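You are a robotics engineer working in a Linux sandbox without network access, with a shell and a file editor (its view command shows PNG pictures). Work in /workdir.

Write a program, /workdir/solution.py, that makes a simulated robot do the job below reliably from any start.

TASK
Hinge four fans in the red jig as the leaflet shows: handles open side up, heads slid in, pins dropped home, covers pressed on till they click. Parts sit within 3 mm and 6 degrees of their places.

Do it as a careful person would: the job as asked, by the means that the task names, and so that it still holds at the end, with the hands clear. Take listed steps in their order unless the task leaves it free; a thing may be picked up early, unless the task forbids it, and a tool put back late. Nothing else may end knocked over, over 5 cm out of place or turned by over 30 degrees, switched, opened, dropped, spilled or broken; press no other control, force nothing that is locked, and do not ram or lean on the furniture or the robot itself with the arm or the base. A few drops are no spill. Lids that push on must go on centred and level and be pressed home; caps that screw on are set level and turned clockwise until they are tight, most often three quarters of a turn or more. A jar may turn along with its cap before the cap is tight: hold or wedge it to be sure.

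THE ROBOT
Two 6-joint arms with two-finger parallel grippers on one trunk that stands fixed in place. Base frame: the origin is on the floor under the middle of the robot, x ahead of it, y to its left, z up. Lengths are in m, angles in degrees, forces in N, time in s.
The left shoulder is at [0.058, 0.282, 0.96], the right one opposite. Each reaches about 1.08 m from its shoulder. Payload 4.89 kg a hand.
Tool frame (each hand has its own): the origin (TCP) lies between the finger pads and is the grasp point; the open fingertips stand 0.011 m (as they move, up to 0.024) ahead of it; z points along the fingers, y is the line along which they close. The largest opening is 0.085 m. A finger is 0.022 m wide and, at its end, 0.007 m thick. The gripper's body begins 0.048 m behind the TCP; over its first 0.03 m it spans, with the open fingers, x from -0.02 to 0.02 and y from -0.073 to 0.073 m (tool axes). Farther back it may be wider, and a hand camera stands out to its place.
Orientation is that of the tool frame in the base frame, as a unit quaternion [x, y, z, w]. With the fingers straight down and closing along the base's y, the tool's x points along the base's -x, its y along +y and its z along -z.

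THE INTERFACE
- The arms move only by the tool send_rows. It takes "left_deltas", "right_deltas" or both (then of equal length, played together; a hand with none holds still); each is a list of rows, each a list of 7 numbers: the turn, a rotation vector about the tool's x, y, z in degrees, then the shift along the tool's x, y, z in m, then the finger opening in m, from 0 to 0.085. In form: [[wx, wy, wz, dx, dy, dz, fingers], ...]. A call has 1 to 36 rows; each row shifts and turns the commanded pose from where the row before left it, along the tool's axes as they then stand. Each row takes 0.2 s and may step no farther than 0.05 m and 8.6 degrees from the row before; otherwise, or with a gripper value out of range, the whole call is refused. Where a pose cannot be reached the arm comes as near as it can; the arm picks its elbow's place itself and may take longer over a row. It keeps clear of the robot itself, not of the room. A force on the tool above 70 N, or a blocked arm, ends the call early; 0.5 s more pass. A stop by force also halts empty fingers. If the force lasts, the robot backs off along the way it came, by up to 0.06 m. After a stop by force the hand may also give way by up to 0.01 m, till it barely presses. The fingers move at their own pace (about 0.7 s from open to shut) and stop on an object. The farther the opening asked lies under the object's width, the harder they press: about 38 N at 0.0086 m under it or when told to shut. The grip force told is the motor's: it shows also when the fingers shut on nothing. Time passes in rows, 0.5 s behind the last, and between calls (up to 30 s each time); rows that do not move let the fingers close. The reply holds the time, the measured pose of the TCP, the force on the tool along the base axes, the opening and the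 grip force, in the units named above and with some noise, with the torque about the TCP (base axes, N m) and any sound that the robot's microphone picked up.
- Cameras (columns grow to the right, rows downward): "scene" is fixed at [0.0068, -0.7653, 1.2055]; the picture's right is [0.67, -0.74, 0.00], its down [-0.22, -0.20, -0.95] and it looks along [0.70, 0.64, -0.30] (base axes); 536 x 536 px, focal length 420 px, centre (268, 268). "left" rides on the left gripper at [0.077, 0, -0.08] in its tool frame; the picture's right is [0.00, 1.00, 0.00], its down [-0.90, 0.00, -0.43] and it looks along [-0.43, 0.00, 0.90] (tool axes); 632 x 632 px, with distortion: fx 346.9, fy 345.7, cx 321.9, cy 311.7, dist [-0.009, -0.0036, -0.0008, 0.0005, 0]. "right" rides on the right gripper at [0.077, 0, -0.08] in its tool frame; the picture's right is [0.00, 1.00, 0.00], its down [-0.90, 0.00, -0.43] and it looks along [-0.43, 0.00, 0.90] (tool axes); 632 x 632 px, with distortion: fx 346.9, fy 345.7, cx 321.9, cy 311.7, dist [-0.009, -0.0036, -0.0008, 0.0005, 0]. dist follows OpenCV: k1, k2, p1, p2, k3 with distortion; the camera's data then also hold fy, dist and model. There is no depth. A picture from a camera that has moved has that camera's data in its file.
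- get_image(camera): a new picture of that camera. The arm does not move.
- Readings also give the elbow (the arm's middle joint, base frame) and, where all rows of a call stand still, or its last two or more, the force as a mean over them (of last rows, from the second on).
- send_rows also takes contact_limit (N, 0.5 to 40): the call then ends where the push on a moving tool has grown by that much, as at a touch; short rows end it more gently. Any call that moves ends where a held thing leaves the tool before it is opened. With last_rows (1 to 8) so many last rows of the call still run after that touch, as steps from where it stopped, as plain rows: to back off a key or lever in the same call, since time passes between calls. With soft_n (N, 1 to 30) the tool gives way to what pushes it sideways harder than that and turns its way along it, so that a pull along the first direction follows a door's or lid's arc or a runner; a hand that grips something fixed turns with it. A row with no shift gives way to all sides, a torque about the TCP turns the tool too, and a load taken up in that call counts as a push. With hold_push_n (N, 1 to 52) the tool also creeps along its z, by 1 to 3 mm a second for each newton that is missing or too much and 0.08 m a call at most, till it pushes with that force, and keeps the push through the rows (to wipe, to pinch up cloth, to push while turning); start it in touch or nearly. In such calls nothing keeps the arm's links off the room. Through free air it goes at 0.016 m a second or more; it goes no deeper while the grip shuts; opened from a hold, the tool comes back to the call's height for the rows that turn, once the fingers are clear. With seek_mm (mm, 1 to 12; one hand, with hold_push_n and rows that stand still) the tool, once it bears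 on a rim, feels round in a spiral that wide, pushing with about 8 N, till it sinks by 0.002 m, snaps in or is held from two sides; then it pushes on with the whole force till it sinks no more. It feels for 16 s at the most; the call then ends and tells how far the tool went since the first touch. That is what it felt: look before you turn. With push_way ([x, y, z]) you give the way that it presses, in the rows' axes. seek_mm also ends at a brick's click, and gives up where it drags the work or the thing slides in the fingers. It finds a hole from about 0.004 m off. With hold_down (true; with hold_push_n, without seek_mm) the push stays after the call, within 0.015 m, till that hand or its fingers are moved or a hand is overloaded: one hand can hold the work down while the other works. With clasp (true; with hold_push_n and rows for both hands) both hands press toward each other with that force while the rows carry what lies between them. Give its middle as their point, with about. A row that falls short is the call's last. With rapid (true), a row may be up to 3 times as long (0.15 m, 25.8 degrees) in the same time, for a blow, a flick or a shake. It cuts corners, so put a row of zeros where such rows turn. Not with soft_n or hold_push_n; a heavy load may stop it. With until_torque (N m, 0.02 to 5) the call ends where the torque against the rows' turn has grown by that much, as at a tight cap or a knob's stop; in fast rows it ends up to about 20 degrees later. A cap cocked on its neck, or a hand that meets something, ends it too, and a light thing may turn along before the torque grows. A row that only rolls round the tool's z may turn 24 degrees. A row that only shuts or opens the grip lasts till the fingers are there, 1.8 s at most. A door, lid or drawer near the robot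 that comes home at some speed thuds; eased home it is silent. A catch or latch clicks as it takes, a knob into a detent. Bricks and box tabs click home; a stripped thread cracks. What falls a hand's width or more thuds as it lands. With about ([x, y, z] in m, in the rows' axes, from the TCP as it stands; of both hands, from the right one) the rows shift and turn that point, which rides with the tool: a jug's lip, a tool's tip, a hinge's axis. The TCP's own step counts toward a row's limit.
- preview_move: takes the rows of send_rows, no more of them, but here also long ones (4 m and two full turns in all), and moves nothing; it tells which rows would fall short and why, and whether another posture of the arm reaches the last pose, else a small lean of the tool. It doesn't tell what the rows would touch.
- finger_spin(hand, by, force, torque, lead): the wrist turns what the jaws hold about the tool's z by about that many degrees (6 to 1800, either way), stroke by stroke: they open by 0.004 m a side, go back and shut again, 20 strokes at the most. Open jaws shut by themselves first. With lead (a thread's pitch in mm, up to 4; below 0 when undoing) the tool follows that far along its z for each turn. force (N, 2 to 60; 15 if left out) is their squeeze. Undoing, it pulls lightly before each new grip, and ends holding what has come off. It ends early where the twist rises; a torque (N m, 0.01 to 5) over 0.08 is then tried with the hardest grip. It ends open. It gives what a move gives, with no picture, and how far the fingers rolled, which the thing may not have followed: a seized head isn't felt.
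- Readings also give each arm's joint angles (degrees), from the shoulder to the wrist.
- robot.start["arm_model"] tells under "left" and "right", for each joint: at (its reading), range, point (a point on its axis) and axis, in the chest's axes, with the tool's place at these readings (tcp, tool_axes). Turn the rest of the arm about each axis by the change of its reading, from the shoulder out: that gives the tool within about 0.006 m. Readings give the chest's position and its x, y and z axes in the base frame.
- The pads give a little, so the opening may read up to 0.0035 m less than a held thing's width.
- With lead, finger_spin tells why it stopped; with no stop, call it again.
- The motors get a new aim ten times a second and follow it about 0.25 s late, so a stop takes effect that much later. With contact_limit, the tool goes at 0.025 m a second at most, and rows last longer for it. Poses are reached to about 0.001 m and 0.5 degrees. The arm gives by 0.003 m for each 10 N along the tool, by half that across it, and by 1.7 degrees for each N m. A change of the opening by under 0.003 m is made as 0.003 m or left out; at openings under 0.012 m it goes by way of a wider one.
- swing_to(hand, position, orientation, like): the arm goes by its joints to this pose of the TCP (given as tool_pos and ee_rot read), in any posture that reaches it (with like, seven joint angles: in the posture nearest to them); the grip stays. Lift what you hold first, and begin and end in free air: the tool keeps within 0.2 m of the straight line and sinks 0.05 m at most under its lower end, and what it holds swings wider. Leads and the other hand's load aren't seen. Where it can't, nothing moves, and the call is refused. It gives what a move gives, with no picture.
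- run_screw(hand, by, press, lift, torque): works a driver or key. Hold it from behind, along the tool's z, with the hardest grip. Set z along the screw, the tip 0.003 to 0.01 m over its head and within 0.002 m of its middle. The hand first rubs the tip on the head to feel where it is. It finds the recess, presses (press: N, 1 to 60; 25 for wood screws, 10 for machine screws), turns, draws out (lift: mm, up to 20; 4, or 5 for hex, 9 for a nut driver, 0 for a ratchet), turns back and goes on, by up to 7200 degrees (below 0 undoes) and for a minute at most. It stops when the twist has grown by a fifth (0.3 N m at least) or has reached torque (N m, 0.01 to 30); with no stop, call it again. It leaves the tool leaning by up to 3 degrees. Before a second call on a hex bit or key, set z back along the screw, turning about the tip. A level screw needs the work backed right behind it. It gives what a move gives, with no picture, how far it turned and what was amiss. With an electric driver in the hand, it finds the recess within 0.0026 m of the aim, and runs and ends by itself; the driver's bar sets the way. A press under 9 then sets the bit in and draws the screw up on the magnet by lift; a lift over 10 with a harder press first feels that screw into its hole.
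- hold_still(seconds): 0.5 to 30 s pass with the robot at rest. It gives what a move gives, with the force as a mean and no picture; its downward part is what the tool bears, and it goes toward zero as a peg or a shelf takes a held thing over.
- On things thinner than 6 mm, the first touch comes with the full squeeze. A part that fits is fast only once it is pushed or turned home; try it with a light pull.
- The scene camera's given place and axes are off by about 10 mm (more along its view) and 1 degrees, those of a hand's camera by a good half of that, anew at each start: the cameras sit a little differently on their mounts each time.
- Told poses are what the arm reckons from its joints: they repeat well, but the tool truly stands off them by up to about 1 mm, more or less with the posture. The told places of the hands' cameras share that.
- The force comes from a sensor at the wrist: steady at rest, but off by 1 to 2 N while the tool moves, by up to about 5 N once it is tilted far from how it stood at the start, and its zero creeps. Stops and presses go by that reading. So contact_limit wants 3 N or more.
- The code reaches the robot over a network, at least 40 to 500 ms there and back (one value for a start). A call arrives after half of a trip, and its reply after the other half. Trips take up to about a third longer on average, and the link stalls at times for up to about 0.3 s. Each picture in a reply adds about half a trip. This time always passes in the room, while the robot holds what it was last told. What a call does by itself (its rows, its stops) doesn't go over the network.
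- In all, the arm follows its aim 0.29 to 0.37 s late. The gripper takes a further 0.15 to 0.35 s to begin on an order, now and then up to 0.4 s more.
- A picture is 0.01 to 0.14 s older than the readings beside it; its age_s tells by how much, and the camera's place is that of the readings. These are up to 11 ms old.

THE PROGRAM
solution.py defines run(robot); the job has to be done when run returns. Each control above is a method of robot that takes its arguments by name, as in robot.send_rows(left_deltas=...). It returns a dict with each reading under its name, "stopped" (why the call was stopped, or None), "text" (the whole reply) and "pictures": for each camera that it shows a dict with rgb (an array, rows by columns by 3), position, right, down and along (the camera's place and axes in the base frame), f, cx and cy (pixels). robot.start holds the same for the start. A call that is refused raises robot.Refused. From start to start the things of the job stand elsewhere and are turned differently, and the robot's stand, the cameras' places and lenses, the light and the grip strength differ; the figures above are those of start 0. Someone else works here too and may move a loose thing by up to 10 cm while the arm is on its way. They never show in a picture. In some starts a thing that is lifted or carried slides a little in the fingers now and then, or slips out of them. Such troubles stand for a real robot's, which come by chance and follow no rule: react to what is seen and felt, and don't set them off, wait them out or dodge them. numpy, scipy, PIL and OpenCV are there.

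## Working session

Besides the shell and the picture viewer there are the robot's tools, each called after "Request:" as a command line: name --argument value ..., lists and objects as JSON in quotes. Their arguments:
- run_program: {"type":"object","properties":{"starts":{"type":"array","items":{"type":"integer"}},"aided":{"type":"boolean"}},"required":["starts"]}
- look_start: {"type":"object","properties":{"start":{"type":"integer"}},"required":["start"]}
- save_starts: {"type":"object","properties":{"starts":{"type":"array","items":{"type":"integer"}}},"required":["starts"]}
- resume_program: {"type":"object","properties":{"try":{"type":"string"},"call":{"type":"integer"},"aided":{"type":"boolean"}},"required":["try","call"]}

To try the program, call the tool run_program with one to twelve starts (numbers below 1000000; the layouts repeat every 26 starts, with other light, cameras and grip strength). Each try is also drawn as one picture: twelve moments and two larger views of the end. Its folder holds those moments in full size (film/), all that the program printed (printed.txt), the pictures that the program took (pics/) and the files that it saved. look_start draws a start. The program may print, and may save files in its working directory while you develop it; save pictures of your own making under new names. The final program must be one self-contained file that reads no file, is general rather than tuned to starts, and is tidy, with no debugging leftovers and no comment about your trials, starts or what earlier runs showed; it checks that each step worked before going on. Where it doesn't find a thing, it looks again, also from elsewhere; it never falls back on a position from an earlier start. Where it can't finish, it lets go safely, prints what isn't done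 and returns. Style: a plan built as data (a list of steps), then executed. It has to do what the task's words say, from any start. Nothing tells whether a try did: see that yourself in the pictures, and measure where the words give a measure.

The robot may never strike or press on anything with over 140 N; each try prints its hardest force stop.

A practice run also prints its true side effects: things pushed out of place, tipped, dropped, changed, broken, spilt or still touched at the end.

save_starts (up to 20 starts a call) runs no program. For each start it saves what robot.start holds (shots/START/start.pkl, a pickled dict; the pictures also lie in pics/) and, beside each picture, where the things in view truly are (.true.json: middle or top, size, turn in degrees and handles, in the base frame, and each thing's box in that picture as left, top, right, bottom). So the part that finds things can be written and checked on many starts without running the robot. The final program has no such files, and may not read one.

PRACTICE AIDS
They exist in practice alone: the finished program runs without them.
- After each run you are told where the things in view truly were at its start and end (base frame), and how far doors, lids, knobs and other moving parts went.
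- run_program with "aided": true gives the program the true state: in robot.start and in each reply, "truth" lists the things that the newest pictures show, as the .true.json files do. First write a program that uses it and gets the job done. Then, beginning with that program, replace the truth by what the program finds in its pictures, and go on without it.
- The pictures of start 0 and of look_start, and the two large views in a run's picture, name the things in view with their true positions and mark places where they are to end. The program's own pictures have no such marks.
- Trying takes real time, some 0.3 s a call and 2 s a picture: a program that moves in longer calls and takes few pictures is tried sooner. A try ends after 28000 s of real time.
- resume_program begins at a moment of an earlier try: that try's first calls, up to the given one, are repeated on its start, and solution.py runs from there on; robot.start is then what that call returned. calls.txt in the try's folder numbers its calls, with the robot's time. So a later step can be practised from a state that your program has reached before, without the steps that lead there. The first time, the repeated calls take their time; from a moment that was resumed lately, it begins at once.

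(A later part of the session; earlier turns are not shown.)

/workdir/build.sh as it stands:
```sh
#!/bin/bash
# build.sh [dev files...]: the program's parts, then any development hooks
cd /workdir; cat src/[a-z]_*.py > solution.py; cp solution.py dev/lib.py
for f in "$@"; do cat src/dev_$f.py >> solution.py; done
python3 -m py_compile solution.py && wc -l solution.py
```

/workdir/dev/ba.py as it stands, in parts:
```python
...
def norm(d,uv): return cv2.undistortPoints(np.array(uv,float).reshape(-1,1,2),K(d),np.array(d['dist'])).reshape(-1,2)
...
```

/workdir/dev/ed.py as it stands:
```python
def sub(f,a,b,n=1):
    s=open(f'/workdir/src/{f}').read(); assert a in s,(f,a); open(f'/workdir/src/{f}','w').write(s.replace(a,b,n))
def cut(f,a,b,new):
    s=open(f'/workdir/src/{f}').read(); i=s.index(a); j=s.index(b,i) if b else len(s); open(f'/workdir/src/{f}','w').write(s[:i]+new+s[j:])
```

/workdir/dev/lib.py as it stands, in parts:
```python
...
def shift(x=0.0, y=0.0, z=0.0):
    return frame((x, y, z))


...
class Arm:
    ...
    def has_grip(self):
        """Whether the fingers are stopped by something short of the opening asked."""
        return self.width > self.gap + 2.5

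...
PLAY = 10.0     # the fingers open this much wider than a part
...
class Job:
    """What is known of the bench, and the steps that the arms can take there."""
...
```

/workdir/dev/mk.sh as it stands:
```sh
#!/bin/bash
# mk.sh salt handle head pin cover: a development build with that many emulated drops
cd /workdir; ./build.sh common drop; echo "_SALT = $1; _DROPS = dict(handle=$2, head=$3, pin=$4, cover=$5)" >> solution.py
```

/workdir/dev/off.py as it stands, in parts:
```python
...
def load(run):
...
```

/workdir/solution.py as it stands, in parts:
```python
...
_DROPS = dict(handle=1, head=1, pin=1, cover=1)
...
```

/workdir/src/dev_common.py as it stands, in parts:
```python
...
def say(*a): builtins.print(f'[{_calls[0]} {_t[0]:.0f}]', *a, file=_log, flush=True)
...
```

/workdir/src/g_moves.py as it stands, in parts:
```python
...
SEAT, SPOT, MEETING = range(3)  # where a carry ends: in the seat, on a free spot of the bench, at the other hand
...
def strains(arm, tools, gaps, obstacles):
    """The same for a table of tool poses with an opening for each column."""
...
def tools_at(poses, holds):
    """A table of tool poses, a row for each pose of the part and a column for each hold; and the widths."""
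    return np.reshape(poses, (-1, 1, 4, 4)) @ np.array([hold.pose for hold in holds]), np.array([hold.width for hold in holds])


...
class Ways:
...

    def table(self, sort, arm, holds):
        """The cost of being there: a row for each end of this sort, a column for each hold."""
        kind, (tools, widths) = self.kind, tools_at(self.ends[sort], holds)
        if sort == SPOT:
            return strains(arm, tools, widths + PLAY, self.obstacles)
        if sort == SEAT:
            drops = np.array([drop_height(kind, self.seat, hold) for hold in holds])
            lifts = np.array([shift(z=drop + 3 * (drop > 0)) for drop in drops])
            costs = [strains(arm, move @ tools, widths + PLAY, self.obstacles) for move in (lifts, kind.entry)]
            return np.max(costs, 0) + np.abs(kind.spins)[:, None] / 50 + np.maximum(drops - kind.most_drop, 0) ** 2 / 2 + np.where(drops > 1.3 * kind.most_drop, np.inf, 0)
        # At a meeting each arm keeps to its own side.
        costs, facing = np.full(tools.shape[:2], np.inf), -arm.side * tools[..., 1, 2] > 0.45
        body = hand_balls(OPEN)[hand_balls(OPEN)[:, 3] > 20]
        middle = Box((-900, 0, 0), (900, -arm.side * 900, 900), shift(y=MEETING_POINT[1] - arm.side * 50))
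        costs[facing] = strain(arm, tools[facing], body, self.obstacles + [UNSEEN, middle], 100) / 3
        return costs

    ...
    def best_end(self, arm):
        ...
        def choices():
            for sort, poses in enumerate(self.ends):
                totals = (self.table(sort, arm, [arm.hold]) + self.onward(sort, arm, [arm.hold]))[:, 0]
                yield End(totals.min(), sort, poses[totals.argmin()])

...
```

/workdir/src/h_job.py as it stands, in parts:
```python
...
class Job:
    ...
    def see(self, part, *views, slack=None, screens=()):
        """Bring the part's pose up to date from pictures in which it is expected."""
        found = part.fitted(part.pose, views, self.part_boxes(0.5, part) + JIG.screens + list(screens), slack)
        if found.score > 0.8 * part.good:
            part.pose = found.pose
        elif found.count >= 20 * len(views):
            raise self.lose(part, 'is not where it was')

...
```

Request:
run_program --starts '[0,4,5,6]'

```text
start 0: the program crashed; ended at 0 s after 0 calls; force stops 0; side effects: none; picture: runs/022_start0/film.png
truly, at the start (base frame, m): open fan handle middle [0.908, 0.061, 0.779], turned 168.0 degrees; loose fan head middle [0.781, -0.412, 0.792], turned -2.0 degrees; hinge pin middle [0.685, -0.184, 0.78], turned -80.0 degrees; open fan handle middle [0.914, 0.118, 0.779], turned 0.0 degrees; loose fan head middle [0.906, -0.418, 0.792], turned -2.0 degrees; hinge pin middle [0.691, -0.224, 0.78], turned -80.0 degrees; open fan handle middle [1.023, 0.201, 0.779], turned 62.0 degrees; loose fan head middle [0.778, -0.502, 0.792], turned -2.0 degrees; hinge pin middle [0.698, -0.263, 0.78], turned -80.0 degrees; open fan handle middle [0.918, 0.305, 0.779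], turned 175.0 degrees; loose fan head middle [0.902, -0.508, 0.792], turned -2.0 degrees; hinge pin middle [0.705, -0.303, 0.78], turned -80.0 degrees; grey handle cover middle [0.739, 0.076, 0.774], turned 2.0 degrees; grey handle cover middle [0.738, 0.127, 0.774], turned 2.0 degrees; grey handle cover middle [0.736, 0.178, 0.774], turned 2.0 degrees; grey handle cover middle [0.735, 0.229, 0.774], turned 1.0 degrees
truly, at the end (base frame, m): open fan handle middle [0.908, 0.061, 0.779], turned 168.0 degrees; loose fan head middle [0.781, -0.412, 0.792], turned -2.0 degrees; hinge pin middle [0.685, -0.184, 0.78], turned -80.0 degrees; open fan handle middle [0.914, 0.118, 0.779], turned 0.0 degrees; loose fan head middle [0.906, -0.418, 0.792], turned -2.0 degrees; hinge pin middle [0.691, -0.224, 0.78], turned -80.0 degrees; open fan handle middle [1.023, 0.201, 0.779], turned 62.0 degrees; loose fan head middle [0.778, -0.502, 0.792], turned -2.0 degrees; hinge pin middle [0.698, -0.263, 0.78], turned -80.0 degrees; open fan handle middle [0.918, 0.305, 0.779], turned 175.0 degrees; loose fan head middle [0.902, -0.508, 0.792], turned -2.0 degrees; hinge pin middle [0.705, -0.303, 0.78], turned -80.0 degrees; grey handle cover middle [0.739, 0.076, 0.774], turned 2.0 degrees; grey handle cover middle [0.738, 0.127, 0.774], turned 2.0 degrees; grey handle cover middle [0.736, 0.178, 0.774], turned 2.0 degrees; grey handle cover middle [0.735, 0.229, 0.774], turned 1.0 degrees
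Traceback (most recent call last):
  File "solution.py", line 2023, in run
    try: _run(robot)
         ~~~~^^^^^^^
  File "solution.py", line 1913, in run
    job, tries, reasons = Job(robot), Counter(), {}
                          ~~~^^^^^^^
  File "solution.py", line 2055, in _init2
    todo = {name: [int(v) for v in rng.integers(0, total // _DROPS.get(name, 1), _DROPS.get(name, 0))] for name, total in (('handle', 150), ('head', 95), ('pin', 75), ('cover', 150))}
                                                   ~~~~~~^^~~~~~~~~~~~~~~~~~~~~
ZeroDivisionError: integer division or modulo by zero

During handling of the above exception, another exception occurred:

Traceback (most recent call last):
  File "solution.py", line 2026, in run
    for a in _jobs[0].arms: say(a.name, 'jig', twist(inverse(a.origin)), 'mount', twist(a.mount_error))
             ~~~~~^^^
IndexError: list index out of range

start 4: the program crashed; ended at 0 s after 0 calls; force stops 0; side effects: none; picture: runs/022_start4/film.png
truly, at the start (base frame, m): open fan handle middle [0.894, 0.12, 0.779], turned 4.0 degrees; loose fan head middle [0.776, -0.362, 0.792], turned -10.0 degrees; hinge pin middle [0.693, -0.157, 0.78], turned -98.0 degrees; open fan handle middle [0.889, 0.163, 0.779], turned -1.0 degrees; loose fan head middle [0.899, -0.385, 0.792], turned -10.0 degrees; hinge pin middle [0.688, -0.196, 0.78], turned -98.0 degrees; open fan handle middle [0.907, 0.204, 0.779], turned 4.0 degrees; loose fan head middle [0.76, -0.451, 0.792], turned -10.0 degrees; hinge pin middle [0.683, -0.236, 0.78], turned -98.0 degrees; open fan handle middle [0.953, 0.317, 0.779], turned 124.0 degrees; loose fan head middle [0.883, -0.473, 0.792], turned -10.0 degrees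; hinge pin middle [0.678, -0.276, 0.78], turned -98.0 degrees; grey handle cover middle [0.74, 0.126, 0.774], turned 11.0 degrees; grey handle cover middle [0.73, 0.176, 0.774], turned 11.0 degrees; grey handle cover middle [0.721, 0.226, 0.774], turned 11.0 degrees; grey handle cover middle [0.711, 0.276, 0.774], turned 10.0 degrees
truly, at the end (base frame, m): open fan handle middle [0.894, 0.12, 0.779], turned 4.0 degrees; loose fan head middle [0.776, -0.362, 0.792], turned -10.0 degrees; hinge pin middle [0.693, -0.157, 0.78], turned -98.0 degrees; open fan handle middle [0.889, 0.163, 0.779], turned -1.0 degrees; loose fan head middle [0.899, -0.385, 0.792], turned -10.0 degrees; hinge pin middle [0.688, -0.196, 0.78], turned -98.0 degrees; open fan handle middle [0.907, 0.204, 0.779], turned 4.0 degrees; loose fan head middle [0.76, -0.451, 0.792], turned -10.0 degrees; hinge pin middle [0.683, -0.236, 0.78], turned -98.0 degrees; open fan handle middle [0.953, 0.317, 0.779], turned 124.0 degrees; loose fan head middle [0.883, -0.473, 0.792], turned -10.0 degrees; hinge pin middle [0.678, -0.276, 0.78], turned -98.0 degrees; grey handle cover middle [0.74, 0.126, 0.774], turned 11.0 degrees; grey handle cover middle [0.73, 0.176, 0.774], turned 11.0 degrees; grey handle cover middle [0.721, 0.226, 0.774], turned 11.0 degrees; grey handle cover middle [0.711, 0.276, 0.774], turned 10.0 degrees
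Traceback (most recent call last):
  File "solution.py", line 2023, in run
    try: _run(robot)
         ~~~~^^^^^^^
  File "solution.py", line 1913, in run
    job, tries, reasons = Job(robot), Counter(), {}
                          ~~~^^^^^^^
  File "solution.py", line 2055, in _init2
    todo = {name: [int(v) for v in rng.integers(0, total // _DROPS.get(name, 1), _DROPS.get(name, 0))] for name, total in (('handle', 150), ('head', 95), ('pin', 75), ('cover', 150))}
                                                   ~~~~~~^^~~~~~~~~~~~~~~~~~~~~
ZeroDivisionError: integer division or modulo by zero

During handling of the above exception, another exception occurred:

Traceback (most recent call last):
  File "solution.py", line 2026, in run
    for a in _jobs[0].arms: say(a.name, 'jig', twist(inverse(a.origin)), 'mount', twist(a.mount_error))
             ~~~~~^^^
IndexError: list index out of range

start 5: the program crashed; ended at 0 s after 0 calls; force stops 0; side effects: none; picture: runs/022_start5/film.png
truly, at the start (base frame, m): open fan handle middle [0.889, 0.073, 0.779], turned 7.0 degrees; loose fan head middle [0.726, -0.44, 0.792], turned 6.0 degrees; hinge pin middle [0.665, -0.122, 0.78], turned -87.0 degrees; open fan handle middle [0.879, 0.249, 0.779], turned -33.0 degrees; loose fan head middle [0.85, -0.427, 0.792], turned 6.0 degrees; hinge pin middle [0.667, -0.162, 0.78], turned -87.0 degrees; open fan handle middle [0.889, 0.134, 0.779], turned -3.0 degrees; loose fan head middle [0.735, -0.53, 0.792], turned 6.0 degrees; hinge pin middle [0.669, -0.202, 0.78], turned -87.0 degrees; open fan handle middle [1.032, 0.227, 0.779], turned 112.0 degrees; loose fan head middle [0.86, -0.516, 0.792], turned 6.0 degrees; hinge pin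 middle [0.671, -0.242, 0.78], turned -87.0 degrees; grey handle cover middle [0.754, 0.103, 0.774], turned 2.0 degrees; grey handle cover middle [0.752, 0.154, 0.774], turned 3.0 degrees; grey handle cover middle [0.75, 0.205, 0.774], turned 3.0 degrees; grey handle cover middle [0.748, 0.256, 0.774], turned 1.0 degrees
truly, at the end (base frame, m): open fan handle middle [0.889, 0.073, 0.779], turned 7.0 degrees; loose fan head middle [0.726, -0.44, 0.792], turned 6.0 degrees; hinge pin middle [0.665, -0.122, 0.78], turned -87.0 degrees; open fan handle middle [0.879, 0.249, 0.779], turned -33.0 degrees; loose fan head middle [0.85, -0.427, 0.792], turned 6.0 degrees; hinge pin middle [0.667, -0.162, 0.78], turned -87.0 degrees; open fan handle middle [0.889, 0.134, 0.779], turned -3.0 degrees; loose fan head middle [0.735, -0.53, 0.792], turned 6.0 degrees; hinge pin middle [0.669, -0.202, 0.78], turned -87.0 degrees; open fan handle middle [1.032, 0.227, 0.779], turned 112.0 degrees; loose fan head middle [0.86, -0.516, 0.792], turned 6.0 degrees; hinge pin middle [0.671, -0.242, 0.78], turned -87.0 degrees; grey handle cover middle [0.754, 0.103, 0.774], turned 2.0 degrees; grey handle cover middle [0.752, 0.154, 0.774], turned 3.0 degrees; grey handle cover middle [0.75, 0.205, 0.774], turned 3.0 degrees; grey handle cover middle [0.748, 0.256, 0.774], turned 1.0 degrees
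Traceback (most recent call last):
  File "solution.py", line 2023, in run
    try: _run(robot)
         ~~~~^^^^^^^
  File "solution.py", line 1913, in run
    job, tries, reasons = Job(robot), Counter(), {}
                          ~~~^^^^^^^
  File "solution.py", line 2055, in _init2
    todo = {name: [int(v) for v in rng.integers(0, total // _DROPS.get(name, 1), _DROPS.get(name, 0))] for name, total in (('handle', 150), ('head', 95), ('pin', 75), ('cover', 150))}
                                                   ~~~~~~^^~~~~~~~~~~~~~~~~~~~~
ZeroDivisionError: integer division or modulo by zero

During handling of the above exception, another exception occurred:

Traceback (most recent call last):
  File "solution.py", line 2026, in run
    for a in _jobs[0].arms: say(a.name, 'jig', twist(inverse(a.origin)), 'mount', twist(a.mount_error))
             ~~~~~^^^
IndexError: list index out of range

start 6: the program crashed; ended at 0 s after 0 calls; force stops 0; side effects: none; picture: runs/022_start6/film.png
truly, at the start (base frame, m): open fan handle middle [0.842, -0.011, 0.779], turned -144.0 degrees; loose fan head middle [0.792, -0.524, 0.792], turned 1.0 degrees; hinge pin middle [0.652, -0.195, 0.78], turned -94.0 degrees; open fan handle middle [0.869, 0.078, 0.779], turned 16.0 degrees; loose fan head middle [0.917, -0.522, 0.792], turned 1.0 degrees; hinge pin middle [0.649, -0.235, 0.78], turned -94.0 degrees; open fan handle middle [0.673, 0.191, 0.779], turned -154.0 degrees; loose fan head middle [0.793, -0.614, 0.792], turned 1.0 degrees; hinge pin middle [0.646, -0.275, 0.78], turned -94.0 degrees; open fan handle middle [0.863, 0.208, 0.779], turned 70.0 degrees; loose fan head middle [0.918, -0.612, 0.792], turned 1.0 degrees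; hinge pin middle [0.643, -0.315, 0.78], turned -94.0 degrees; grey handle cover middle [0.691, -0.043, 0.774], turned 9.0 degrees; grey handle cover middle [0.683, 0.007, 0.774], turned 9.0 degrees; grey handle cover middle [0.675, 0.058, 0.774], turned 9.0 degrees; grey handle cover middle [0.667, 0.108, 0.774], turned 8.0 degrees
truly, at the end (base frame, m): open fan handle middle [0.842, -0.011, 0.779], turned -144.0 degrees; loose fan head middle [0.792, -0.524, 0.792], turned 1.0 degrees; hinge pin middle [0.652, -0.195, 0.78], turned -94.0 degrees; open fan handle middle [0.869, 0.078, 0.779], turned 16.0 degrees; loose fan head middle [0.917, -0.522, 0.792], turned 1.0 degrees; hinge pin middle [0.649, -0.235, 0.78], turned -94.0 degrees; open fan handle middle [0.673, 0.191, 0.779], turned -154.0 degrees; loose fan head middle [0.793, -0.614, 0.792], turned 1.0 degrees; hinge pin middle [0.646, -0.275, 0.78], turned -94.0 degrees; open fan handle middle [0.863, 0.208, 0.779], turned 70.0 degrees; loose fan head middle [0.918, -0.612, 0.792], turned 1.0 degrees; hinge pin middle [0.643, -0.315, 0.78], turned -94.0 degrees; grey handle cover middle [0.691, -0.043, 0.774], turned 9.0 degrees; grey handle cover middle [0.683, 0.007, 0.774], turned 9.0 degrees; grey handle cover middle [0.675, 0.058, 0.774], turned 9.0 degrees; grey handle cover middle [0.667, 0.108, 0.774], turned 8.0 degrees
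Traceback (most recent call last):
  File "solution.py", line 2023, in run
    try: _run(robot)
         ~~~~^^^^^^^
  File "solution.py", line 1913, in run
    job, tries, reasons = Job(robot), Counter(), {}
                          ~~~^^^^^^^
  File "solution.py", line 2055, in _init2
    todo = {name: [int(v) for v in rng.integers(0, total // _DROPS.get(name, 1), _DROPS.get(name, 0))] for name, total in (('handle', 150), ('head', 95), ('pin', 75), ('cover', 150))}
                                                   ~~~~~~^^~~~~~~~~~~~~~~~~~~~~
ZeroDivisionError: integer division or modulo by zero

During handling of the above exception, another exception occurred:

Traceback (most recent call last):
  File "solution.py", line 2026, in run
    for a in _jobs[0].arms: say(a.name, 'jig', twist(inverse(a.origin)), 'mount', twist(a.mount_error))
             ~~~~~^^^
IndexError: list index out of range
```

```bash
cd /workdir; cat > src/dev_drop.py <<'E'


class _Dropper:
    def __init__(self, arm, robot, rng, todo): self.arm, self.robot, self.rng, self.todo = arm, robot, rng, todo
    def __getattr__(self, name): return getattr(self.robot, name)
    def send_rows(self, **k):
        arm, key = self.arm, self.arm.name + '_deltas'
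        rows = k[key]
        if arm.load is not None and 'contact_limit' not in k and arm.has_grip() and rows[0][6] * 1000 < arm.hold.width - 4:
            if arm.load not in self.todo:
                total = dict(handle=36, head=24, pin=20, cover=36)[arm.load.name]
                self.todo[arm.load] = int(self.rng.integers(1, total)) if self.rng.random() < _DROPS[arm.load.name] else 1e9
            moving = [i for i, r in enumerate(rows) if np.abs(r[3:6]).max() > 0.004]
            left = self.todo[arm.load]
            if left < len(moving):
                self.todo[arm.load] = 1e9
                i = max(moving[left] - 1, 0); gap = rows[0][6]
                rows = (rows + [[0.0] * 6 + [gap]] * 4)[:min(i + 4, 36)]
                rows = rows[:i] + [r[:6] + [float(arm.width + 3.5) / 1000] for r in rows[i:]]
                self.robot.send_rows(**{key: rows}); _calls[0] += 1
                reply = self.robot.send_rows(**{key: [[0.0] * 6 + [gap]] * 3})
                say('EMULATED DROP', arm.load.name)
                return dict(reply, stopped='the held thing left the tool')
            self.todo[arm.load] -= len(moving)
        return self.robot.send_rows(**k)
_init = Job.__init__
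def _init2(self, robot):
    _init(self, robot)
    rng, todo = np.random.default_rng(int(np.asarray(robot.start['pictures']['scene']['rgb']).astype(np.int64).sum()) + _SALT), {}
    for arm in self.arms: arm.robot = _Dropper(arm, robot, rng, todo)
Job.__init__ = _init2
E
dev/mk.sh 1 0 0 1 1; cat > dev/sm.sh <<'E'
#!/bin/bash
# sm.sh run-prefix: the eventful lines of each run
for r in /workdir/runs/$1*; do echo "== ${r##*/} $(tail -1 $r/out.txt)"; grep -E "TROUBLE|LOSE|FOUND|  no |END|HAND_|PUT_|DRAG|EMUL|Error|force on the tool rose|blocked" $r/out.txt | grep -vE "not ready|left the tool|was let go|lies in the lane|come up with|^.*TROUBLE the .* (between|drawn|not where|go home)" | sed 's/  */ /g; s/np.float64//g; s/array//g; s/^\[\([0-9]*\) [0-9]*\]/\1/; s/EMULATED //' | uniq | cut -c1-${W:-130} | head -${N:-40}; done
E
```

```text
2059 solution.py
```

Request:
run_program --starts '[0,5,6]'

```text
start 0: the program ran to its end; ended at 1384 s after 591 calls; force stops 0; side effects: none; picture: runs/023_start0/film.png
truly, at the start (base frame, m): open fan handle middle [0.908, 0.061, 0.779], turned 168.0 degrees; loose fan head middle [0.781, -0.412, 0.792], turned -2.0 degrees; hinge pin middle [0.685, -0.184, 0.78], turned -80.0 degrees; open fan handle middle [0.914, 0.118, 0.779], turned 0.0 degrees; loose fan head middle [0.906, -0.418, 0.792], turned -2.0 degrees; hinge pin middle [0.691, -0.224, 0.78], turned -80.0 degrees; open fan handle middle [1.023, 0.201, 0.779], turned 62.0 degrees; loose fan head middle [0.778, -0.502, 0.792], turned -2.0 degrees; hinge pin middle [0.698, -0.263, 0.78], turned -80.0 degrees; open fan handle middle [0.918, 0.305, 0.779], turned 175.0 degrees; loose fan head middle [0.902, -0.508, 0.792], turned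 -2.0 degrees; hinge pin middle [0.705, -0.303, 0.78], turned -80.0 degrees; grey handle cover middle [0.739, 0.076, 0.774], turned 2.0 degrees; grey handle cover middle [0.738, 0.127, 0.774], turned 2.0 degrees; grey handle cover middle [0.736, 0.178, 0.774], turned 2.0 degrees; grey handle cover middle [0.735, 0.229, 0.774], turned 1.0 degrees
truly, at the end (base frame, m): open fan handle middle [0.809, -0.305, 0.794], turned 0.0 degrees; loose fan head middle [0.886, -0.13, 0.794], turned 0.0 degrees; open fan handle middle [0.808, -0.216, 0.794], turned 0.0 degrees; loose fan head middle [0.886, -0.039, 0.794], turned 0.0 degrees; open fan handle middle [0.809, -0.125, 0.794], turned 0.0 degrees; loose fan head middle [0.887, -0.31, 0.794], turned 0.0 degrees; open fan handle middle [0.809, -0.036, 0.794], turned 0.0 degrees; loose fan head middle [0.886, -0.22, 0.794], turned 0.0 degrees; grey handle cover middle [0.809, -0.305, 0.814], turned 0.0 degrees; grey handle cover middle [0.808, -0.216, 0.814], turned 0.0 degrees; grey handle cover middle [0.809, -0.125, 0.814], turned 0.0 degrees; grey handle cover middle [0.809, -0.036, 0.814], turned 0.0 degrees; spray bottle trigger middle [0.82, 0.486, 0.985], turned to -0.0 degrees (shut 0.0, open 20.0); spray bottle middle [0.82, 0.45, 0.895], turned -90.0 degrees
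truly, parts that move: kitchen scale tare button slides from 0 (shut) to 2 (open) mm: -0 at the start, -0 to -0 on the way, -0 at the end; spray bottle trigger turns from 0 (shut) to 20 (open) degrees: -0 at the start, -0 to -0 on the way, -0 at the end

start 5: the program ran to its end; ended at 2690 s after 1014 calls; force stops 0; side effects: hinge cover4 on the floor; picture: runs/023_start5/film.png
truly, at the start (base frame, m): open fan handle middle [0.889, 0.073, 0.779], turned 7.0 degrees; loose fan head middle [0.726, -0.44, 0.792], turned 6.0 degrees; hinge pin middle [0.665, -0.122, 0.78], turned -87.0 degrees; open fan handle middle [0.879, 0.249, 0.779], turned -33.0 degrees; loose fan head middle [0.85, -0.427, 0.792], turned 6.0 degrees; hinge pin middle [0.667, -0.162, 0.78], turned -87.0 degrees; open fan handle middle [0.889, 0.134, 0.779], turned -3.0 degrees; loose fan head middle [0.735, -0.53, 0.792], turned 6.0 degrees; hinge pin middle [0.669, -0.202, 0.78], turned -87.0 degrees; open fan handle middle [1.032, 0.227, 0.779], turned 112.0 degrees; loose fan head middle [0.86, -0.516, 0.792], turned 6.0 degrees; hinge pin middle [0.671, -0.242, 0.78], turned -87.0 degrees; grey handle cover middle [0.754, 0.103, 0.774], turned 2.0 degrees; grey handle cover middle [0.752, 0.154, 0.774], turned 3.0 degrees; grey handle cover middle [0.75, 0.205, 0.774], turned 3.0 degrees; grey handle cover middle [0.748, 0.256, 0.774], turned 1.0 degrees
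truly, at the end (base frame, m): open fan handle middle [0.809, -0.305, 0.794], turned 0.0 degrees; loose fan head middle [0.886, -0.129, 0.794], turned 0.0 degrees; open fan handle middle [0.809, -0.125, 0.794], turned 0.0 degrees; loose fan head middle [0.86, -0.002, 0.803], turned 89.0 degrees; open fan handle middle [0.809, -0.215, 0.794], turned 0.0 degrees; loose fan head middle [0.886, -0.309, 0.794], turned 0.0 degrees; open fan handle middle [0.809, -0.034, 0.799], turned 0.0 degrees; loose fan head middle [0.887, -0.22, 0.794], turned 0.0 degrees; grey handle cover middle [0.809, -0.305, 0.814], turned 0.0 degrees; grey handle cover middle [0.809, -0.215, 0.814], turned 0.0 degrees; grey handle cover middle [0.809, -0.125, 0.814], turned 1.0 degrees; grey handle cover middle [0.32, 0.135, 0.003], turned -109.0 degrees; spray bottle middle [0.82, 0.45, 0.895], turned -90.0 degrees
truly, parts that move: kitchen scale tare button slides from 0 (shut) to 2 (open) mm: -0 at the start, -0 to -0 on the way, -0 at the end; spray bottle trigger turns from 0 (shut) to 20 (open) degrees: -0 at the start, -0 to -0 on the way, -0 at the end; fan head turns from 0 (shut) to 80 (open) degrees: -0 at the start, -0 to -0 on the way, -0 at the end; carton flap turns from 0 (shut) to 150 (open) degrees: 100 at the start, 100 to 100 on the way, 100 at the end
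Not done: mount Handle 135.0 - the handle is not where it was
Not done: mount Cover 135.0 - the lane is not ready for it
Not done: press_home Cover 135.0 - the lane is not ready for it

start 6: the program ran to its end; ended at 1630 s after 626 calls; force stops 0; side effects: none; picture: runs/023_start6/film.png
truly, at the start (base frame, m): open fan handle middle [0.842, -0.011, 0.779], turned -144.0 degrees; loose fan head middle [0.792, -0.524, 0.792], turned 1.0 degrees; hinge pin middle [0.652, -0.195, 0.78], turned -94.0 degrees; open fan handle middle [0.869, 0.078, 0.779], turned 16.0 degrees; loose fan head middle [0.917, -0.522, 0.792], turned 1.0 degrees; hinge pin middle [0.649, -0.235, 0.78], turned -94.0 degrees; open fan handle middle [0.673, 0.191, 0.779], turned -154.0 degrees; loose fan head middle [0.793, -0.614, 0.792], turned 1.0 degrees; hinge pin middle [0.646, -0.275, 0.78], turned -94.0 degrees; open fan handle middle [0.863, 0.208, 0.779], turned 70.0 degrees; loose fan head middle [0.918, -0.612, 0.792], turned 1.0 degrees; hinge pin middle [0.643, -0.315, 0.78], turned -94.0 degrees; grey handle cover middle [0.691, -0.043, 0.774], turned 9.0 degrees; grey handle cover middle [0.683, 0.007, 0.774], turned 9.0 degrees; grey handle cover middle [0.675, 0.058, 0.774], turned 9.0 degrees; grey handle cover middle [0.667, 0.108, 0.774], turned 8.0 degrees
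truly, at the end (base frame, m): open fan handle middle [0.759, -0.405, 0.794], turned 0.0 degrees; loose fan head middle [0.837, -0.14, 0.794], turned 0.0 degrees; hinge pin middle [0.805, -0.135, 0.797], turned 69.0 degrees; open fan handle middle [0.759, -0.315, 0.794], turned 0.0 degrees; loose fan head middle [0.836, -0.229, 0.794], turned 0.0 degrees; open fan handle middle [0.759, -0.225, 0.794], turned 0.0 degrees; loose fan head middle [0.837, -0.32, 0.794], turned 1.0 degrees; open fan handle middle [0.759, -0.135, 0.794], turned 0.0 degrees; loose fan head middle [0.836, -0.41, 0.794], turned 0.0 degrees; grey handle cover middle [0.759, -0.405, 0.814], turned 1.0 degrees; grey handle cover middle [0.759, -0.315, 0.814], turned 0.0 degrees; grey handle cover middle [0.759, -0.225, 0.814], turned 1.0 degrees; grey handle cover middle [0.759, -0.135, 0.814], turned 0.0 degrees; spray bottle middle [0.77, 0.35, 0.895], turned -90.0 degrees; pin block middle [0.648, -0.255, 0.769], turned -95.0 degrees
truly, parts that move: kitchen scale tare button slides from 0 (shut) to 2 (open) mm: -0 at the start, -0 to -0 on the way, -0 at the end; spray bottle trigger turns from 0 (shut) to 20 (open) degrees: -0 at the start, -0 to -0 on the way, -0 at the end
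```

```bash
cd /workdir; dev/sm.sh 023
```

```text
== 023_start0 [591 1384] RESULT 32 of 32
57 LOSE handle None [ 99.1 231.9 -0.1 0. 0. 167.7] is not where it was (0.18, 62)
70 FOUND handle v26-30 [ 99. 232. 15.] [ 61.7 259.4 -0.1 -0.1 0.1 169.4]
129 END ('spot', (6.8)) [-34. 476. 0. 0. 0. 180.]
221 DROP pin
235 FOUND pin v68-72 [-33. 172. 15.] [-85.1 198.5 3.6 -0. -87.1 -89.2]
304 DROP pin
318 FOUND pin v85-89 [-85. -54. 15.] [-116.4 -53.9 37. -1.1 3.7 -0.1]
345 DROP pin
359 FOUND pin v96-100 [ 1. -1. 15.] [-16.1 -0.6 9.1 -0. -87.5 179.7]
367 END ('spot', (22.3)) [-115. 152. 3.5 -0. -87. 60. ]
400 DROP pin
414 FOUND pin v109-113 [-112. -94. 15.] [-111.2 -93.2 37. -0.1 0.2 -0. ]
442 DROP cover
456 FOUND cover v120-124 [ -1. -158. 15.] [ 5.1 -108.4 44.3 4.6 39.4 96.8]
485 DROP cover
499 FOUND cover v131-135 [-1. 91. 15.] [ 7.9 188.1 31.3 -5.7 30.8 79.3]
551 DROP cover
567 FOUND cover v146-150 [ -1. 151. 15.] [ -4.7 211.2 6.8 1.4 4.2 83.2]
== 023_start5 [1014 2690] RESULT 29 of 32
188 DROP pin
202 FOUND pin v59-63 [-17. 173. 15.] [-71.2 173.3 32.9 -0.9 0.1 -0. ]
229 DROP pin
243 FOUND pin v70-74 [42. 31. 15.] [ 40.7 3.9 9. -0. -87.6 -175.2]
252 END ('spot', (28.0)) [-115. 179. 3.5 0. -87. -60. ]
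286 DROP pin
300 FOUND pin v83-87 [-125. -32. 15.] [-138.4 -31.7 37.3 -0.5 5.8 -0. ]
327 DROP pin
341 FOUND pin v94-98 [-86. -72. 15.] [-138.1 -71.9 37.3 -0.6 -0.8 0. ]
369 DROP cover
386 FOUND cover v105-109 [-23. 249. 15.] [-49.5 264.9 11.6 -11.2 -8.8 43.3]
418 DROP cover
435 FOUND cover v116-120 [-14. 253. 15.] [-42. 273.8 12.9 -11.5 -9. 48.6]
476 LOSE cover None [-4.1 45.3 59.6 0.1 -0.9 0.6] does not lie in its seat (0.73, 45)
476 TROUBLE the cover does not lie in its seat
486 FOUND cover v129-133 [-4. 45. 15.] [-0.3 45.6 58.2 -3.7 -0.1 0.8]
499 DROP cover
515 FOUND cover v136-140 [ -0. 190. 15.] [ -0.3 249.8 6.5 6.5 -0. 97. ]
535 LOSE handle 135.0 [ -1. 135. 15. -0.1 0.2 0.1] is not where it was (0.5, 24)
549 no handle v145-149 [ -1. 135. 15.] 
562 FOUND handle v150-154 [-50. 250. 15.] [ 0.4 134.7 57.8 -178.9 0.7 -0.2]
569 END ('meeting', (18.9)) [-11.6 237.4 168.2 141.7 77.9 25.3]
569 HAND_OVER
574 LOSE handle None [-10.2 240.2 170. 152.2 73.8 36.6] is not where it was (0.57, 79)
574 PUT_DOWN
589 LOSE cover None [ -0.1 135. 58.1 -0.1 0.1 0.3] is not where it was (0.28, 152)
589 FOUND handle v159-163 [-91. 190. 15.] [-155.5 131.1 1.6 6.5 -0.9 20.3]
589 no cover v159-163 [-91. 190. 15.] 
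599 no cover v164-168 [ -0. 135. 15.] 
610 no cover v169-173 [-50. 250. 15.] 
621 no cover v174-178 [-50. 0. 15.] 
632 no cover v179-183 [200. 250. 15.] 
644 no cover v184-188 [200. 0. 15.] 
655 no cover v189-193 [-50. 500. 15.] 
666 no cover v194-198 [ -50. -250. 15.] 
678 no cover v199-203 [200. 500. 15.] 
690 no cover v204-208 [ 200. -250. 15.] 
700 no cover v209-213 [ -50. -500. 15.] 
710 no cover v214-218 [ 200. -500. 15.] 
726 LOSE handle None [ 0.1 135.2 15.5 0. 0. -0. ] is not where it was (0.49, 157)
== 023_start6 [626 1630] RESULT 32 of 32
190 DROP pin
204 FOUND pin v59-63 [ 0. 173. 15.] [-18.5 169.5 9.6 0. -87.1 178.9]
212 END None None
212 TROUBLE the pin cannot be brought to the lane as it is held
212 PUT_DOWN
226 FOUND pin v66-70 [-35. 170. 15.] [-18.6 169. 8.6 0. -87.9 178.2]
234 END ('spot', (28.4)) [-115. 125. 3.5 -0. -87. 60. ]
268 DROP pin
282 FOUND pin v80-84 [-16. -0. 15.] [-62.1 -16.8 9.3 0. -75.9 159.2]
290 END None None
290 TROUBLE the pin cannot be brought to the lane as it is held
290 PUT_DOWN
304 FOUND pin v87-91 [-77. -11. 15.] [-59.8 -16.1 9. 0. -76.2 161.8]
304 DRAG plan ('right', ([-69.8, -8.2, 36.5, 0. , 0. , -60. ]), ([-3., 15., 0.])) 1.1
309 LOSE pin None [-63.1 -1.5 9. 0. -76.2 161.8] had to be drawn into the open (0.94, 556)
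319 FOUND pin v92-96 [-78. 3. 15.] [-60.2 -11.5 10. 0. -75.4 177.9]
319 DRAG plan ('right', ([-71.3, -9.2, 37.5, 0. , 0. , -60. ]), ([-2., 15., 0.])) 1.0
324 LOSE pin None [-62.2 3.4 10. 0. -75.4 177.9] had to be drawn into the open (0.85, 511)
334 FOUND pin v97-101 [-78. 4. 15.] [-58.7 -0.5 9. 0. -76.2 179.2]
342 END ('spot', (17.5)) [-115. 125. 3.5 -0. -87. 60. ]
376 DROP pin
390 no pin v110-114 [-116. -45. 15.] 
390 FOUND pin v110-114 [-116. -45. 15.] [-115.7 -43.3 37.4 -4.1 0.7 -0. ]
417 DROP pin
431 FOUND pin v121-125 [ -69. -172. 15.] [ -84.4 -169.9 3.6 -0. -87.1 91.9]
460 DROP cover
476 FOUND cover v132-136 [-17. 227. 15.] [-43.4 225.8 18.1 -12.4 -15.4 48. ]
509 DROP cover
525 FOUND cover v143-147 [ -0. 230. 15.] [ 0.1 234.2 2.9 178.1 3.2 68.2]
533 END ('meeting', (18.5)) [ -19.6 218.6 164.8 -110. 72.9 177.7]
533 HAND_OVER
568 DROP cover
582 FOUND cover v157-161 [ -0. 116. 15.] [ 8.6 188. 31.9 -1.9 30.9 81.6]
```

```bash
cd /workdir/dev; cat > t.py <<'E'
from ed import *
sub('h_job.py','''        """Bring the part's pose up to date from pictures in which it is expected."""
''','''        """Bring the part's pose up to date. One picture is not enough to give up a mounted part as gone."""
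''')
sub('h_job.py',"elif found.count >= 20 * len(views):","elif found.count >= 20 * len(views) and (part.lane is None or len(views) > 1):")
sub('g_moves.py','''    def table(self, sort, arm, holds):
        """The cost of being there: a row for each end of this sort, a column for each hold."""
        kind, (tools, widths) = self.kind, tools_at(self.ends[sort], holds)
        if sort == SPOT:
            return strains(arm, tools, widths + PLAY, self.obstacles)
''','''    def table(self, sort, arm, holds, fall=0.0):
        """The cost of being there: a row for each end of this sort, a column for each hold."""
        kind, (tools, widths) = self.kind, tools_at(self.ends[sort], holds)
        if sort == SPOT:
            far = np.linalg.norm((self.ends[sort] - self.seat)[:, :2, 3], axis=1, keepdims=True)
            return strains(arm, shift(z=fall) @ tools, widths + PLAY, self.obstacles) + far / 400
''')
sub('g_moves.py',"(self.table(sort, arm, [arm.hold]) +","(self.table(sort, arm, [arm.hold], fall=4) +")
E
python3 t.py; ./mk.sh 2 1 1 0 0
```

```text
2060 solution.py
```

Request:
run_program --starts '[3,7,8]'

```text
start 3: the program ran to its end; ended at 1903 s after 784 calls; force stops 0; side effects: none; picture: runs/024_start3/film.png
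truly, at the start (base frame, m): open fan handle middle [0.882, 0.026, 0.779], turned 106.0 degrees; loose fan head middle [0.758, -0.553, 0.792], turned 3.0 degrees; hinge pin middle [0.676, -0.283, 0.78], turned -85.0 degrees; open fan handle middle [1.021, 0.049, 0.779], turned 15.0 degrees; loose fan head middle [0.882, -0.548, 0.792], turned 3.0 degrees; hinge pin middle [0.679, -0.323, 0.78], turned -85.0 degrees; open fan handle middle [0.935, 0.196, 0.779], turned -148.0 degrees; loose fan head middle [0.762, -0.643, 0.792], turned 3.0 degrees; hinge pin middle [0.682, -0.363, 0.78], turned -85.0 degrees; open fan handle middle [0.915, 0.116, 0.779], turned 6.0 degrees; loose fan head middle [0.886, -0.638, 0.792], turned 3.0 degrees; hinge pin middle [0.685, -0.403, 0.78], turned -85.0 degrees; grey handle cover middle [0.747, -0.05, 0.774], turned 7.0 degrees; grey handle cover middle [0.741, 0.001, 0.774], turned 7.0 degrees; grey handle cover middle [0.735, 0.051, 0.774], turned 7.0 degrees; grey handle cover middle [0.729, 0.102, 0.774], turned 6.0 degrees
truly, at the end (base frame, m): open fan handle middle [0.809, -0.135, 0.794], turned 0.0 degrees; loose fan head middle [0.886, -0.229, 0.794], turned -1.0 degrees; open fan handle middle [0.809, -0.225, 0.794], turned 0.0 degrees; loose fan head middle [0.886, -0.139, 0.794], turned 0.0 degrees; open fan handle middle [0.809, -0.315, 0.794], turned 0.0 degrees; loose fan head middle [0.886, -0.41, 0.794], turned -1.0 degrees; open fan handle middle [0.809, -0.405, 0.794], turned 1.0 degrees; loose fan head middle [0.886, -0.32, 0.794], turned 0.0 degrees; grey handle cover middle [0.809, -0.405, 0.814], turned 0.0 degrees; grey handle cover middle [0.809, -0.315, 0.814], turned 0.0 degrees; grey handle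 cover middle [0.809, -0.225, 0.814], turned 0.0 degrees; grey handle cover middle [0.809, -0.135, 0.814], turned 0.0 degrees; spray bottle trigger middle [0.82, 0.386, 0.985], turned to -0.0 degrees (shut 0.0, open 20.0); pin block middle [0.68, -0.343, 0.769], turned -85.0 degrees; spray bottle middle [0.82, 0.35, 0.895], turned -90.0 degrees
truly, parts that move: kitchen scale tare button slides from 0 (shut) to 2 (open) mm: -0 at the start, -0 to -0 on the way, -0 at the end; spray bottle trigger turns from 0 (shut) to 20 (open) degrees: -0 at the start, -0 to -0 on the way, -0 at the end; carton flap turns from 0 (shut) to 150 (open) degrees: 100 at the start, 100 to 100 on the way, 100 at the end

start 7: the program ran to its end; ended at 1507 s after 615 calls; force stops 0; side effects: none; picture: runs/024_start7/film.png
truly, at the start (base frame, m): open fan handle middle [0.831, 0.053, 0.779], turned -17.0 degrees; loose fan head middle [0.756, -0.426, 0.792], turned -6.0 degrees; hinge pin middle [0.656, -0.144, 0.78], turned -96.0 degrees; open fan handle middle [0.903, 0.117, 0.779], turned -1.0 degrees; loose fan head middle [0.88, -0.44, 0.792], turned -6.0 degrees; hinge pin middle [0.651, -0.184, 0.78], turned -96.0 degrees; open fan handle middle [0.897, 0.184, 0.779], turned 4.0 degrees; loose fan head middle [0.746, -0.516, 0.792], turned -6.0 degrees; hinge pin middle [0.647, -0.223, 0.78], turned -96.0 degrees; open fan handle middle [0.81, 0.286, 0.779], turned -94.0 degrees; loose fan head middle [0.87, -0.529, 0.792], turned -6.0 degrees; hinge pin middle [0.642, -0.263, 0.78], turned -96.0 degrees; grey handle cover middle [0.686, 0.11, 0.774], turned -2.0 degrees; grey handle cover middle [0.687, 0.161, 0.774], turned -2.0 degrees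; grey handle cover middle [0.689, 0.212, 0.774], turned -2.0 degrees; grey handle cover middle [0.691, 0.263, 0.774], turned -3.0 degrees
truly, at the end (base frame, m): open fan handle middle [0.759, -0.305, 0.794], turned 0.0 degrees; loose fan head middle [0.836, -0.04, 0.794], turned 0.0 degrees; open fan handle middle [0.759, -0.215, 0.794], turned 0.0 degrees; loose fan head middle [0.835, -0.13, 0.794], turned 0.0 degrees; open fan handle middle [0.758, -0.125, 0.794], turned 0.0 degrees; loose fan head middle [0.836, -0.219, 0.794], turned 0.0 degrees; open fan handle middle [0.759, -0.036, 0.794], turned 0.0 degrees; loose fan head middle [0.836, -0.31, 0.794], turned 1.0 degrees; grey handle cover middle [0.759, -0.305, 0.814], turned -1.0 degrees; grey handle cover middle [0.759, -0.215, 0.814], turned 0.0 degrees; grey handle cover middle [0.758, -0.125, 0.814], turned -1.0 degrees; grey handle cover middle [0.759, -0.036, 0.814], turned 0.0 degrees; spray bottle middle [0.77, 0.45, 0.895], turned -90.0 degrees
truly, parts that move: kitchen scale tare button slides from 0 (shut) to 2 (open) mm: -0 at the start, -0 to -0 on the way, -0 at the end; spray bottle trigger turns from 0 (shut) to 20 (open) degrees: -0 at the start, -0 to -0 on the way, -0 at the end; carton flap turns from 0 (shut) to 150 (open) degrees: 100 at the start, 100 to 100 on the way, 100 at the end

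start 8: the program ran to its end; ended at 1598 s after 616 calls; force stops 0; side effects: none; picture: runs/024_start8/film.png
truly, at the start (base frame, m): open fan handle middle [0.976, 0.23, 0.779], turned 57.0 degrees; loose fan head middle [0.712, -0.399, 0.792], turned 1.0 degrees; hinge pin middle [0.652, -0.095, 0.78], turned -98.0 degrees; open fan handle middle [0.811, 0.121, 0.779], turned -16.0 degrees; loose fan head middle [0.837, -0.397, 0.792], turned 1.0 degrees; hinge pin middle [0.646, -0.134, 0.78], turned -98.0 degrees; open fan handle middle [0.841, 0.201, 0.779], turned 11.0 degrees; loose fan head middle [0.713, -0.489, 0.792], turned 1.0 degrees; hinge pin middle [0.641, -0.174, 0.78], turned -98.0 degrees; open fan handle middle [0.862, 0.277, 0.779], turned -25.0 degrees; loose fan head middle [0.838, -0.487, 0.792], turned 1.0 degrees; hinge pin middle [0.635, -0.214, 0.78], turned -98.0 degrees; grey handle cover middle [0.671, 0.11, 0.774], turned 2.0 degrees; grey handle cover middle [0.669, 0.161, 0.774], turned 3.0 degrees; grey handle cover middle [0.667, 0.212, 0.774], turned 3.0 degrees; grey handle cover middle [0.664, 0.263, 0.774], turned 1.0 degrees
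truly, at the end (base frame, m): open fan handle middle [0.759, 0.015, 0.794], turned 0.0 degrees; loose fan head middle [0.836, -0.08, 0.794], turned 0.0 degrees; open fan handle middle [0.759, -0.255, 0.794], turned 0.0 degrees; loose fan head middle [0.836, 0.01, 0.794], turned 0.0 degrees; open fan handle middle [0.759, -0.165, 0.794], turned 0.0 degrees; loose fan head middle [0.836, -0.26, 0.794], turned 0.0 degrees; open fan handle middle [0.759, -0.076, 0.794], turned 0.0 degrees; loose fan head middle [0.836, -0.169, 0.794], turned 0.0 degrees; grey handle cover middle [0.759, -0.255, 0.814], turned 0.0 degrees; grey handle cover middle [0.759, -0.165, 0.814], turned 0.0 degrees; grey handle cover middle [0.759, -0.076, 0.814], turned 0.0 degrees; grey handle cover middle [0.759, 0.015, 0.814], turned 0.0 degrees; spray bottle middle [0.77, 0.5, 0.895], turned -90.0 degrees
truly, parts that move: kitchen scale tare button slides from 0 (shut) to 2 (open) mm: -0 at the start, -0 to -0 on the way, -0 at the end; spray bottle trigger turns from 0 (shut) to 20 (open) degrees: -0 at the start, -0 to -0 on the way, -0 at the end; carton flap turns from 0 (shut) to 150 (open) degrees: 100 at the start, 100 to 100 on the way, 100 at the end; carton flap turns from 0 (shut) to 150 (open) degrees: 100 at the start, 100 to 100 on the way, 100 at the end; carton flap turns from 0 (shut) to 150 (open) degrees: 100 at the start, 100 to 100 on the way, 100 at the end
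```

```bash
cd /workdir; dev/sm.sh 024
```

```text
== 024_start3 [784 1903] RESULT 32 of 32
63 DROP handle
78 FOUND handle v27-31 [ 56. 313. 15.] [ 72.2 334.5 38.7 -0. -0.1 32.7]
92 TROUBLE the handle is not to be seen in the fingers
92 PUT_DOWN
106 FOUND handle v35-39 [ 7. -200. 15.] [ 30.9 -199.1 0. -0.1 0.1 0. ]
128 LOSE handle None [212.2 319.2 -0.2 0. -0.1 15.1] did not come between the fingers (0.0, 0)
140 LOSE handle None [212.3 319.1 -0.3 -0.1 -0.1 15. ] is not where it was (0.01, 398)
140 FOUND handle v45-49 [212. 319. 15.] [202.2 397.9 0.2 -0.1 -0. 43.2]
140 FOUND handle v45-49 [212. 319. 15.] [ 125.4 466.8 0.1 -0.1 0.1 -147.5]
147 END ('spot', (10.2)) [-61. 449. 0. 0. 0. 180.]
162 DROP handle
178 FOUND handle v55-59 [-32. 357. 15.] [-22.4 380.4 10.4 89.5 -0. 89.2]
185 END ('meeting', (17.1)) [-19.9 236. 153.6 52. -18.8 13.8]
185 HAND_OVER
217 DROP handle
218 PUT_DOWN
235 FOUND handle v69-73 [-99. 87. 15.] [-100. 137.8 -0.6 0.3 0.1 -90.2]
258 DROP handle
271 FOUND handle v80-84 [ 0. 192. 15.] [ 16.3 251. -0.7 -0. 0. 95.5]
294 DROP head
295 PUT_DOWN
311 no head v91-95 [ 65. 239. 15.] 
321 no head v96-100 [-50. 250. 15.] 
331 no head v101-105 [200. 250. 15.] 
342 no head v106-110 [-50. 0. 15.] 
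352 FOUND head v111-115 [200. 0. 15.] [ 114. 24.4 41. -106.5 1.2 4.7]
359 END ('meeting', (18.8)) [-20. 220. 165. -55.1 39.4 -24.1]
359 HAND_OVER
414 TROUBLE the head does not go in
414 PUT_DOWN
428 FOUND head v127-131 [113. 240. 15.] [113.3 239.8 28.2 -0.2 0.1 -0.1]
474 TROUBLE the head does not go in
474 PUT_DOWN
491 FOUND head v140-144 [ 86. 240. 15.] [ 86.3 240.2 28.2 0.1 0.1 2.1]
518 DROP head
531 FOUND head v151-155 [ 120. -195. 15.] [ 85.7 -213.3 28.1 0.3 -17.5 66.7]
554 DROP head
567 FOUND head v162-166 [ 120. -181. 15.] [ 120.6 -188.7 39.9 -51.7 -0.7 0.2]
588 DROP head
601 FOUND head v172-176 [ -36. -373. 15.] [ -35.5 -378.8 32.5 -0.5 0.3 2. ]
== 024_start7 [615 1507] RESULT 32 of 32
63 DROP handle
76 FOUND handle v27-31 [ -0. -75. 15.] [ 2.4 -8.8 27.5 -0. 0.1 -95.2]
100 DROP handle
115 FOUND handle v38-42 [ -1. 190. 15.] [ 9.1 225.7 2.8 -0.2 -3.5 -83.4]
140 DROP handle
155 FOUND handle v49-53 [ -0. 157. 15.] [ -7.8 210.1 14.2 -91.5 4.7 74.6]
165 END ('meeting', (17.0)) [ -26.1 232.9 151.5 -46.6 0.7 -154. ]
165 HAND_OVER
213 TROUBLE the handle does not go in
213 PUT_DOWN
229 FOUND handle v65-69 [-22. 220. 15.] [-22.3 217.9 -0. 0. 0.1 0.1]
254 END ('spot', (7.4)) [ 20. 260. 0. 0. 0. 60.]
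255 DROP handle
268 FOUND handle v76-80 [ 33. 322. 15.] [ 49.7 342.8 -0.2 0. -0. -7.5]
291 DROP head
304 FOUND head v87-91 [ 121. -195. 15.] [ 58.4 -217.2 31.9 -9.5 -29.5 -14.4]
327 DROP head
340 FOUND head v98-102 [120. 2. 15.] [119.9 -33. 41. -73.1 0.1 -1.2]
347 END ('meeting', (17.2)) [-20. 220. 165. -44.2 12.9 -21.2]
347 HAND_OVER
378 DROP head
391 FOUND head v112-116 [ 71. -268. 15.] [ 50. -290.7 32.2 -0.5 0.2 12.4]
414 DROP head
415 PUT_DOWN
429 FOUND head v123-127 [ -80. -220. 15.] [ -78.2 -221.4 28.2 -0.7 -0.1 -0.7]
== 024_start8 [616 1598] RESULT 32 of 32
54 LOSE handle None [ 52.8 241. -0. -0. -0.1 -16.2] is not where it was (0.15, 127)
66 FOUND handle v26-30 [ 53. 241. 15.] [102.9 217.3 -0.2 0.1 -0.1 -16.2]
76 DROP handle
77 PUT_DOWN
91 FOUND handle v33-37 [-99. 115. 15.] [-104.9 161.4 2. 0.3 2. -83.2]
118 DROP handle
134 FOUND handle v44-48 [-20. -29. 15.] [-22.3 -17.7 27.7 0.1 0. 80.6]
155 DROP handle
169 FOUND handle v54-58 [104. 397. 15.] [103.8 397.4 0.2 0. -0. -25. ]
208 DROP head
209 PUT_DOWN
224 no head v69-73 [ 23. 238. 15.] 
234 no head v74-78 [-50. 250. 15.] 
244 no head v79-83 [200. 250. 15.] 
255 no head v84-88 [-50. 0. 15.] 
264 no head v89-92 [-50. 500. 15.] 
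275 FOUND head v93-97 [200. 0. 15.] [114.7 72.2 43.4 -89.1 -0.2 11. ]
298 FOUND head v99-103 [115. 72. 15.] [114. 34. 39.9 -13.7 -19.6 -5.7]
325 DROP head
338 FOUND head v110-114 [ 121. -196. 15.] [ 107.6 -222.7 30.6 -8. 36.9 6. ]
361 DROP head
362 PUT_DOWN
376 FOUND head v121-125 [ 100. -461. 15.] [ 85.3 -462.2 28.2 -0.8 18.2 2.9]
399 DROP head
412 FOUND head v132-136 [ 121. -160. 15.] [ 113.1 -188.8 39.6 -53.5 0.9 -2.1]
```

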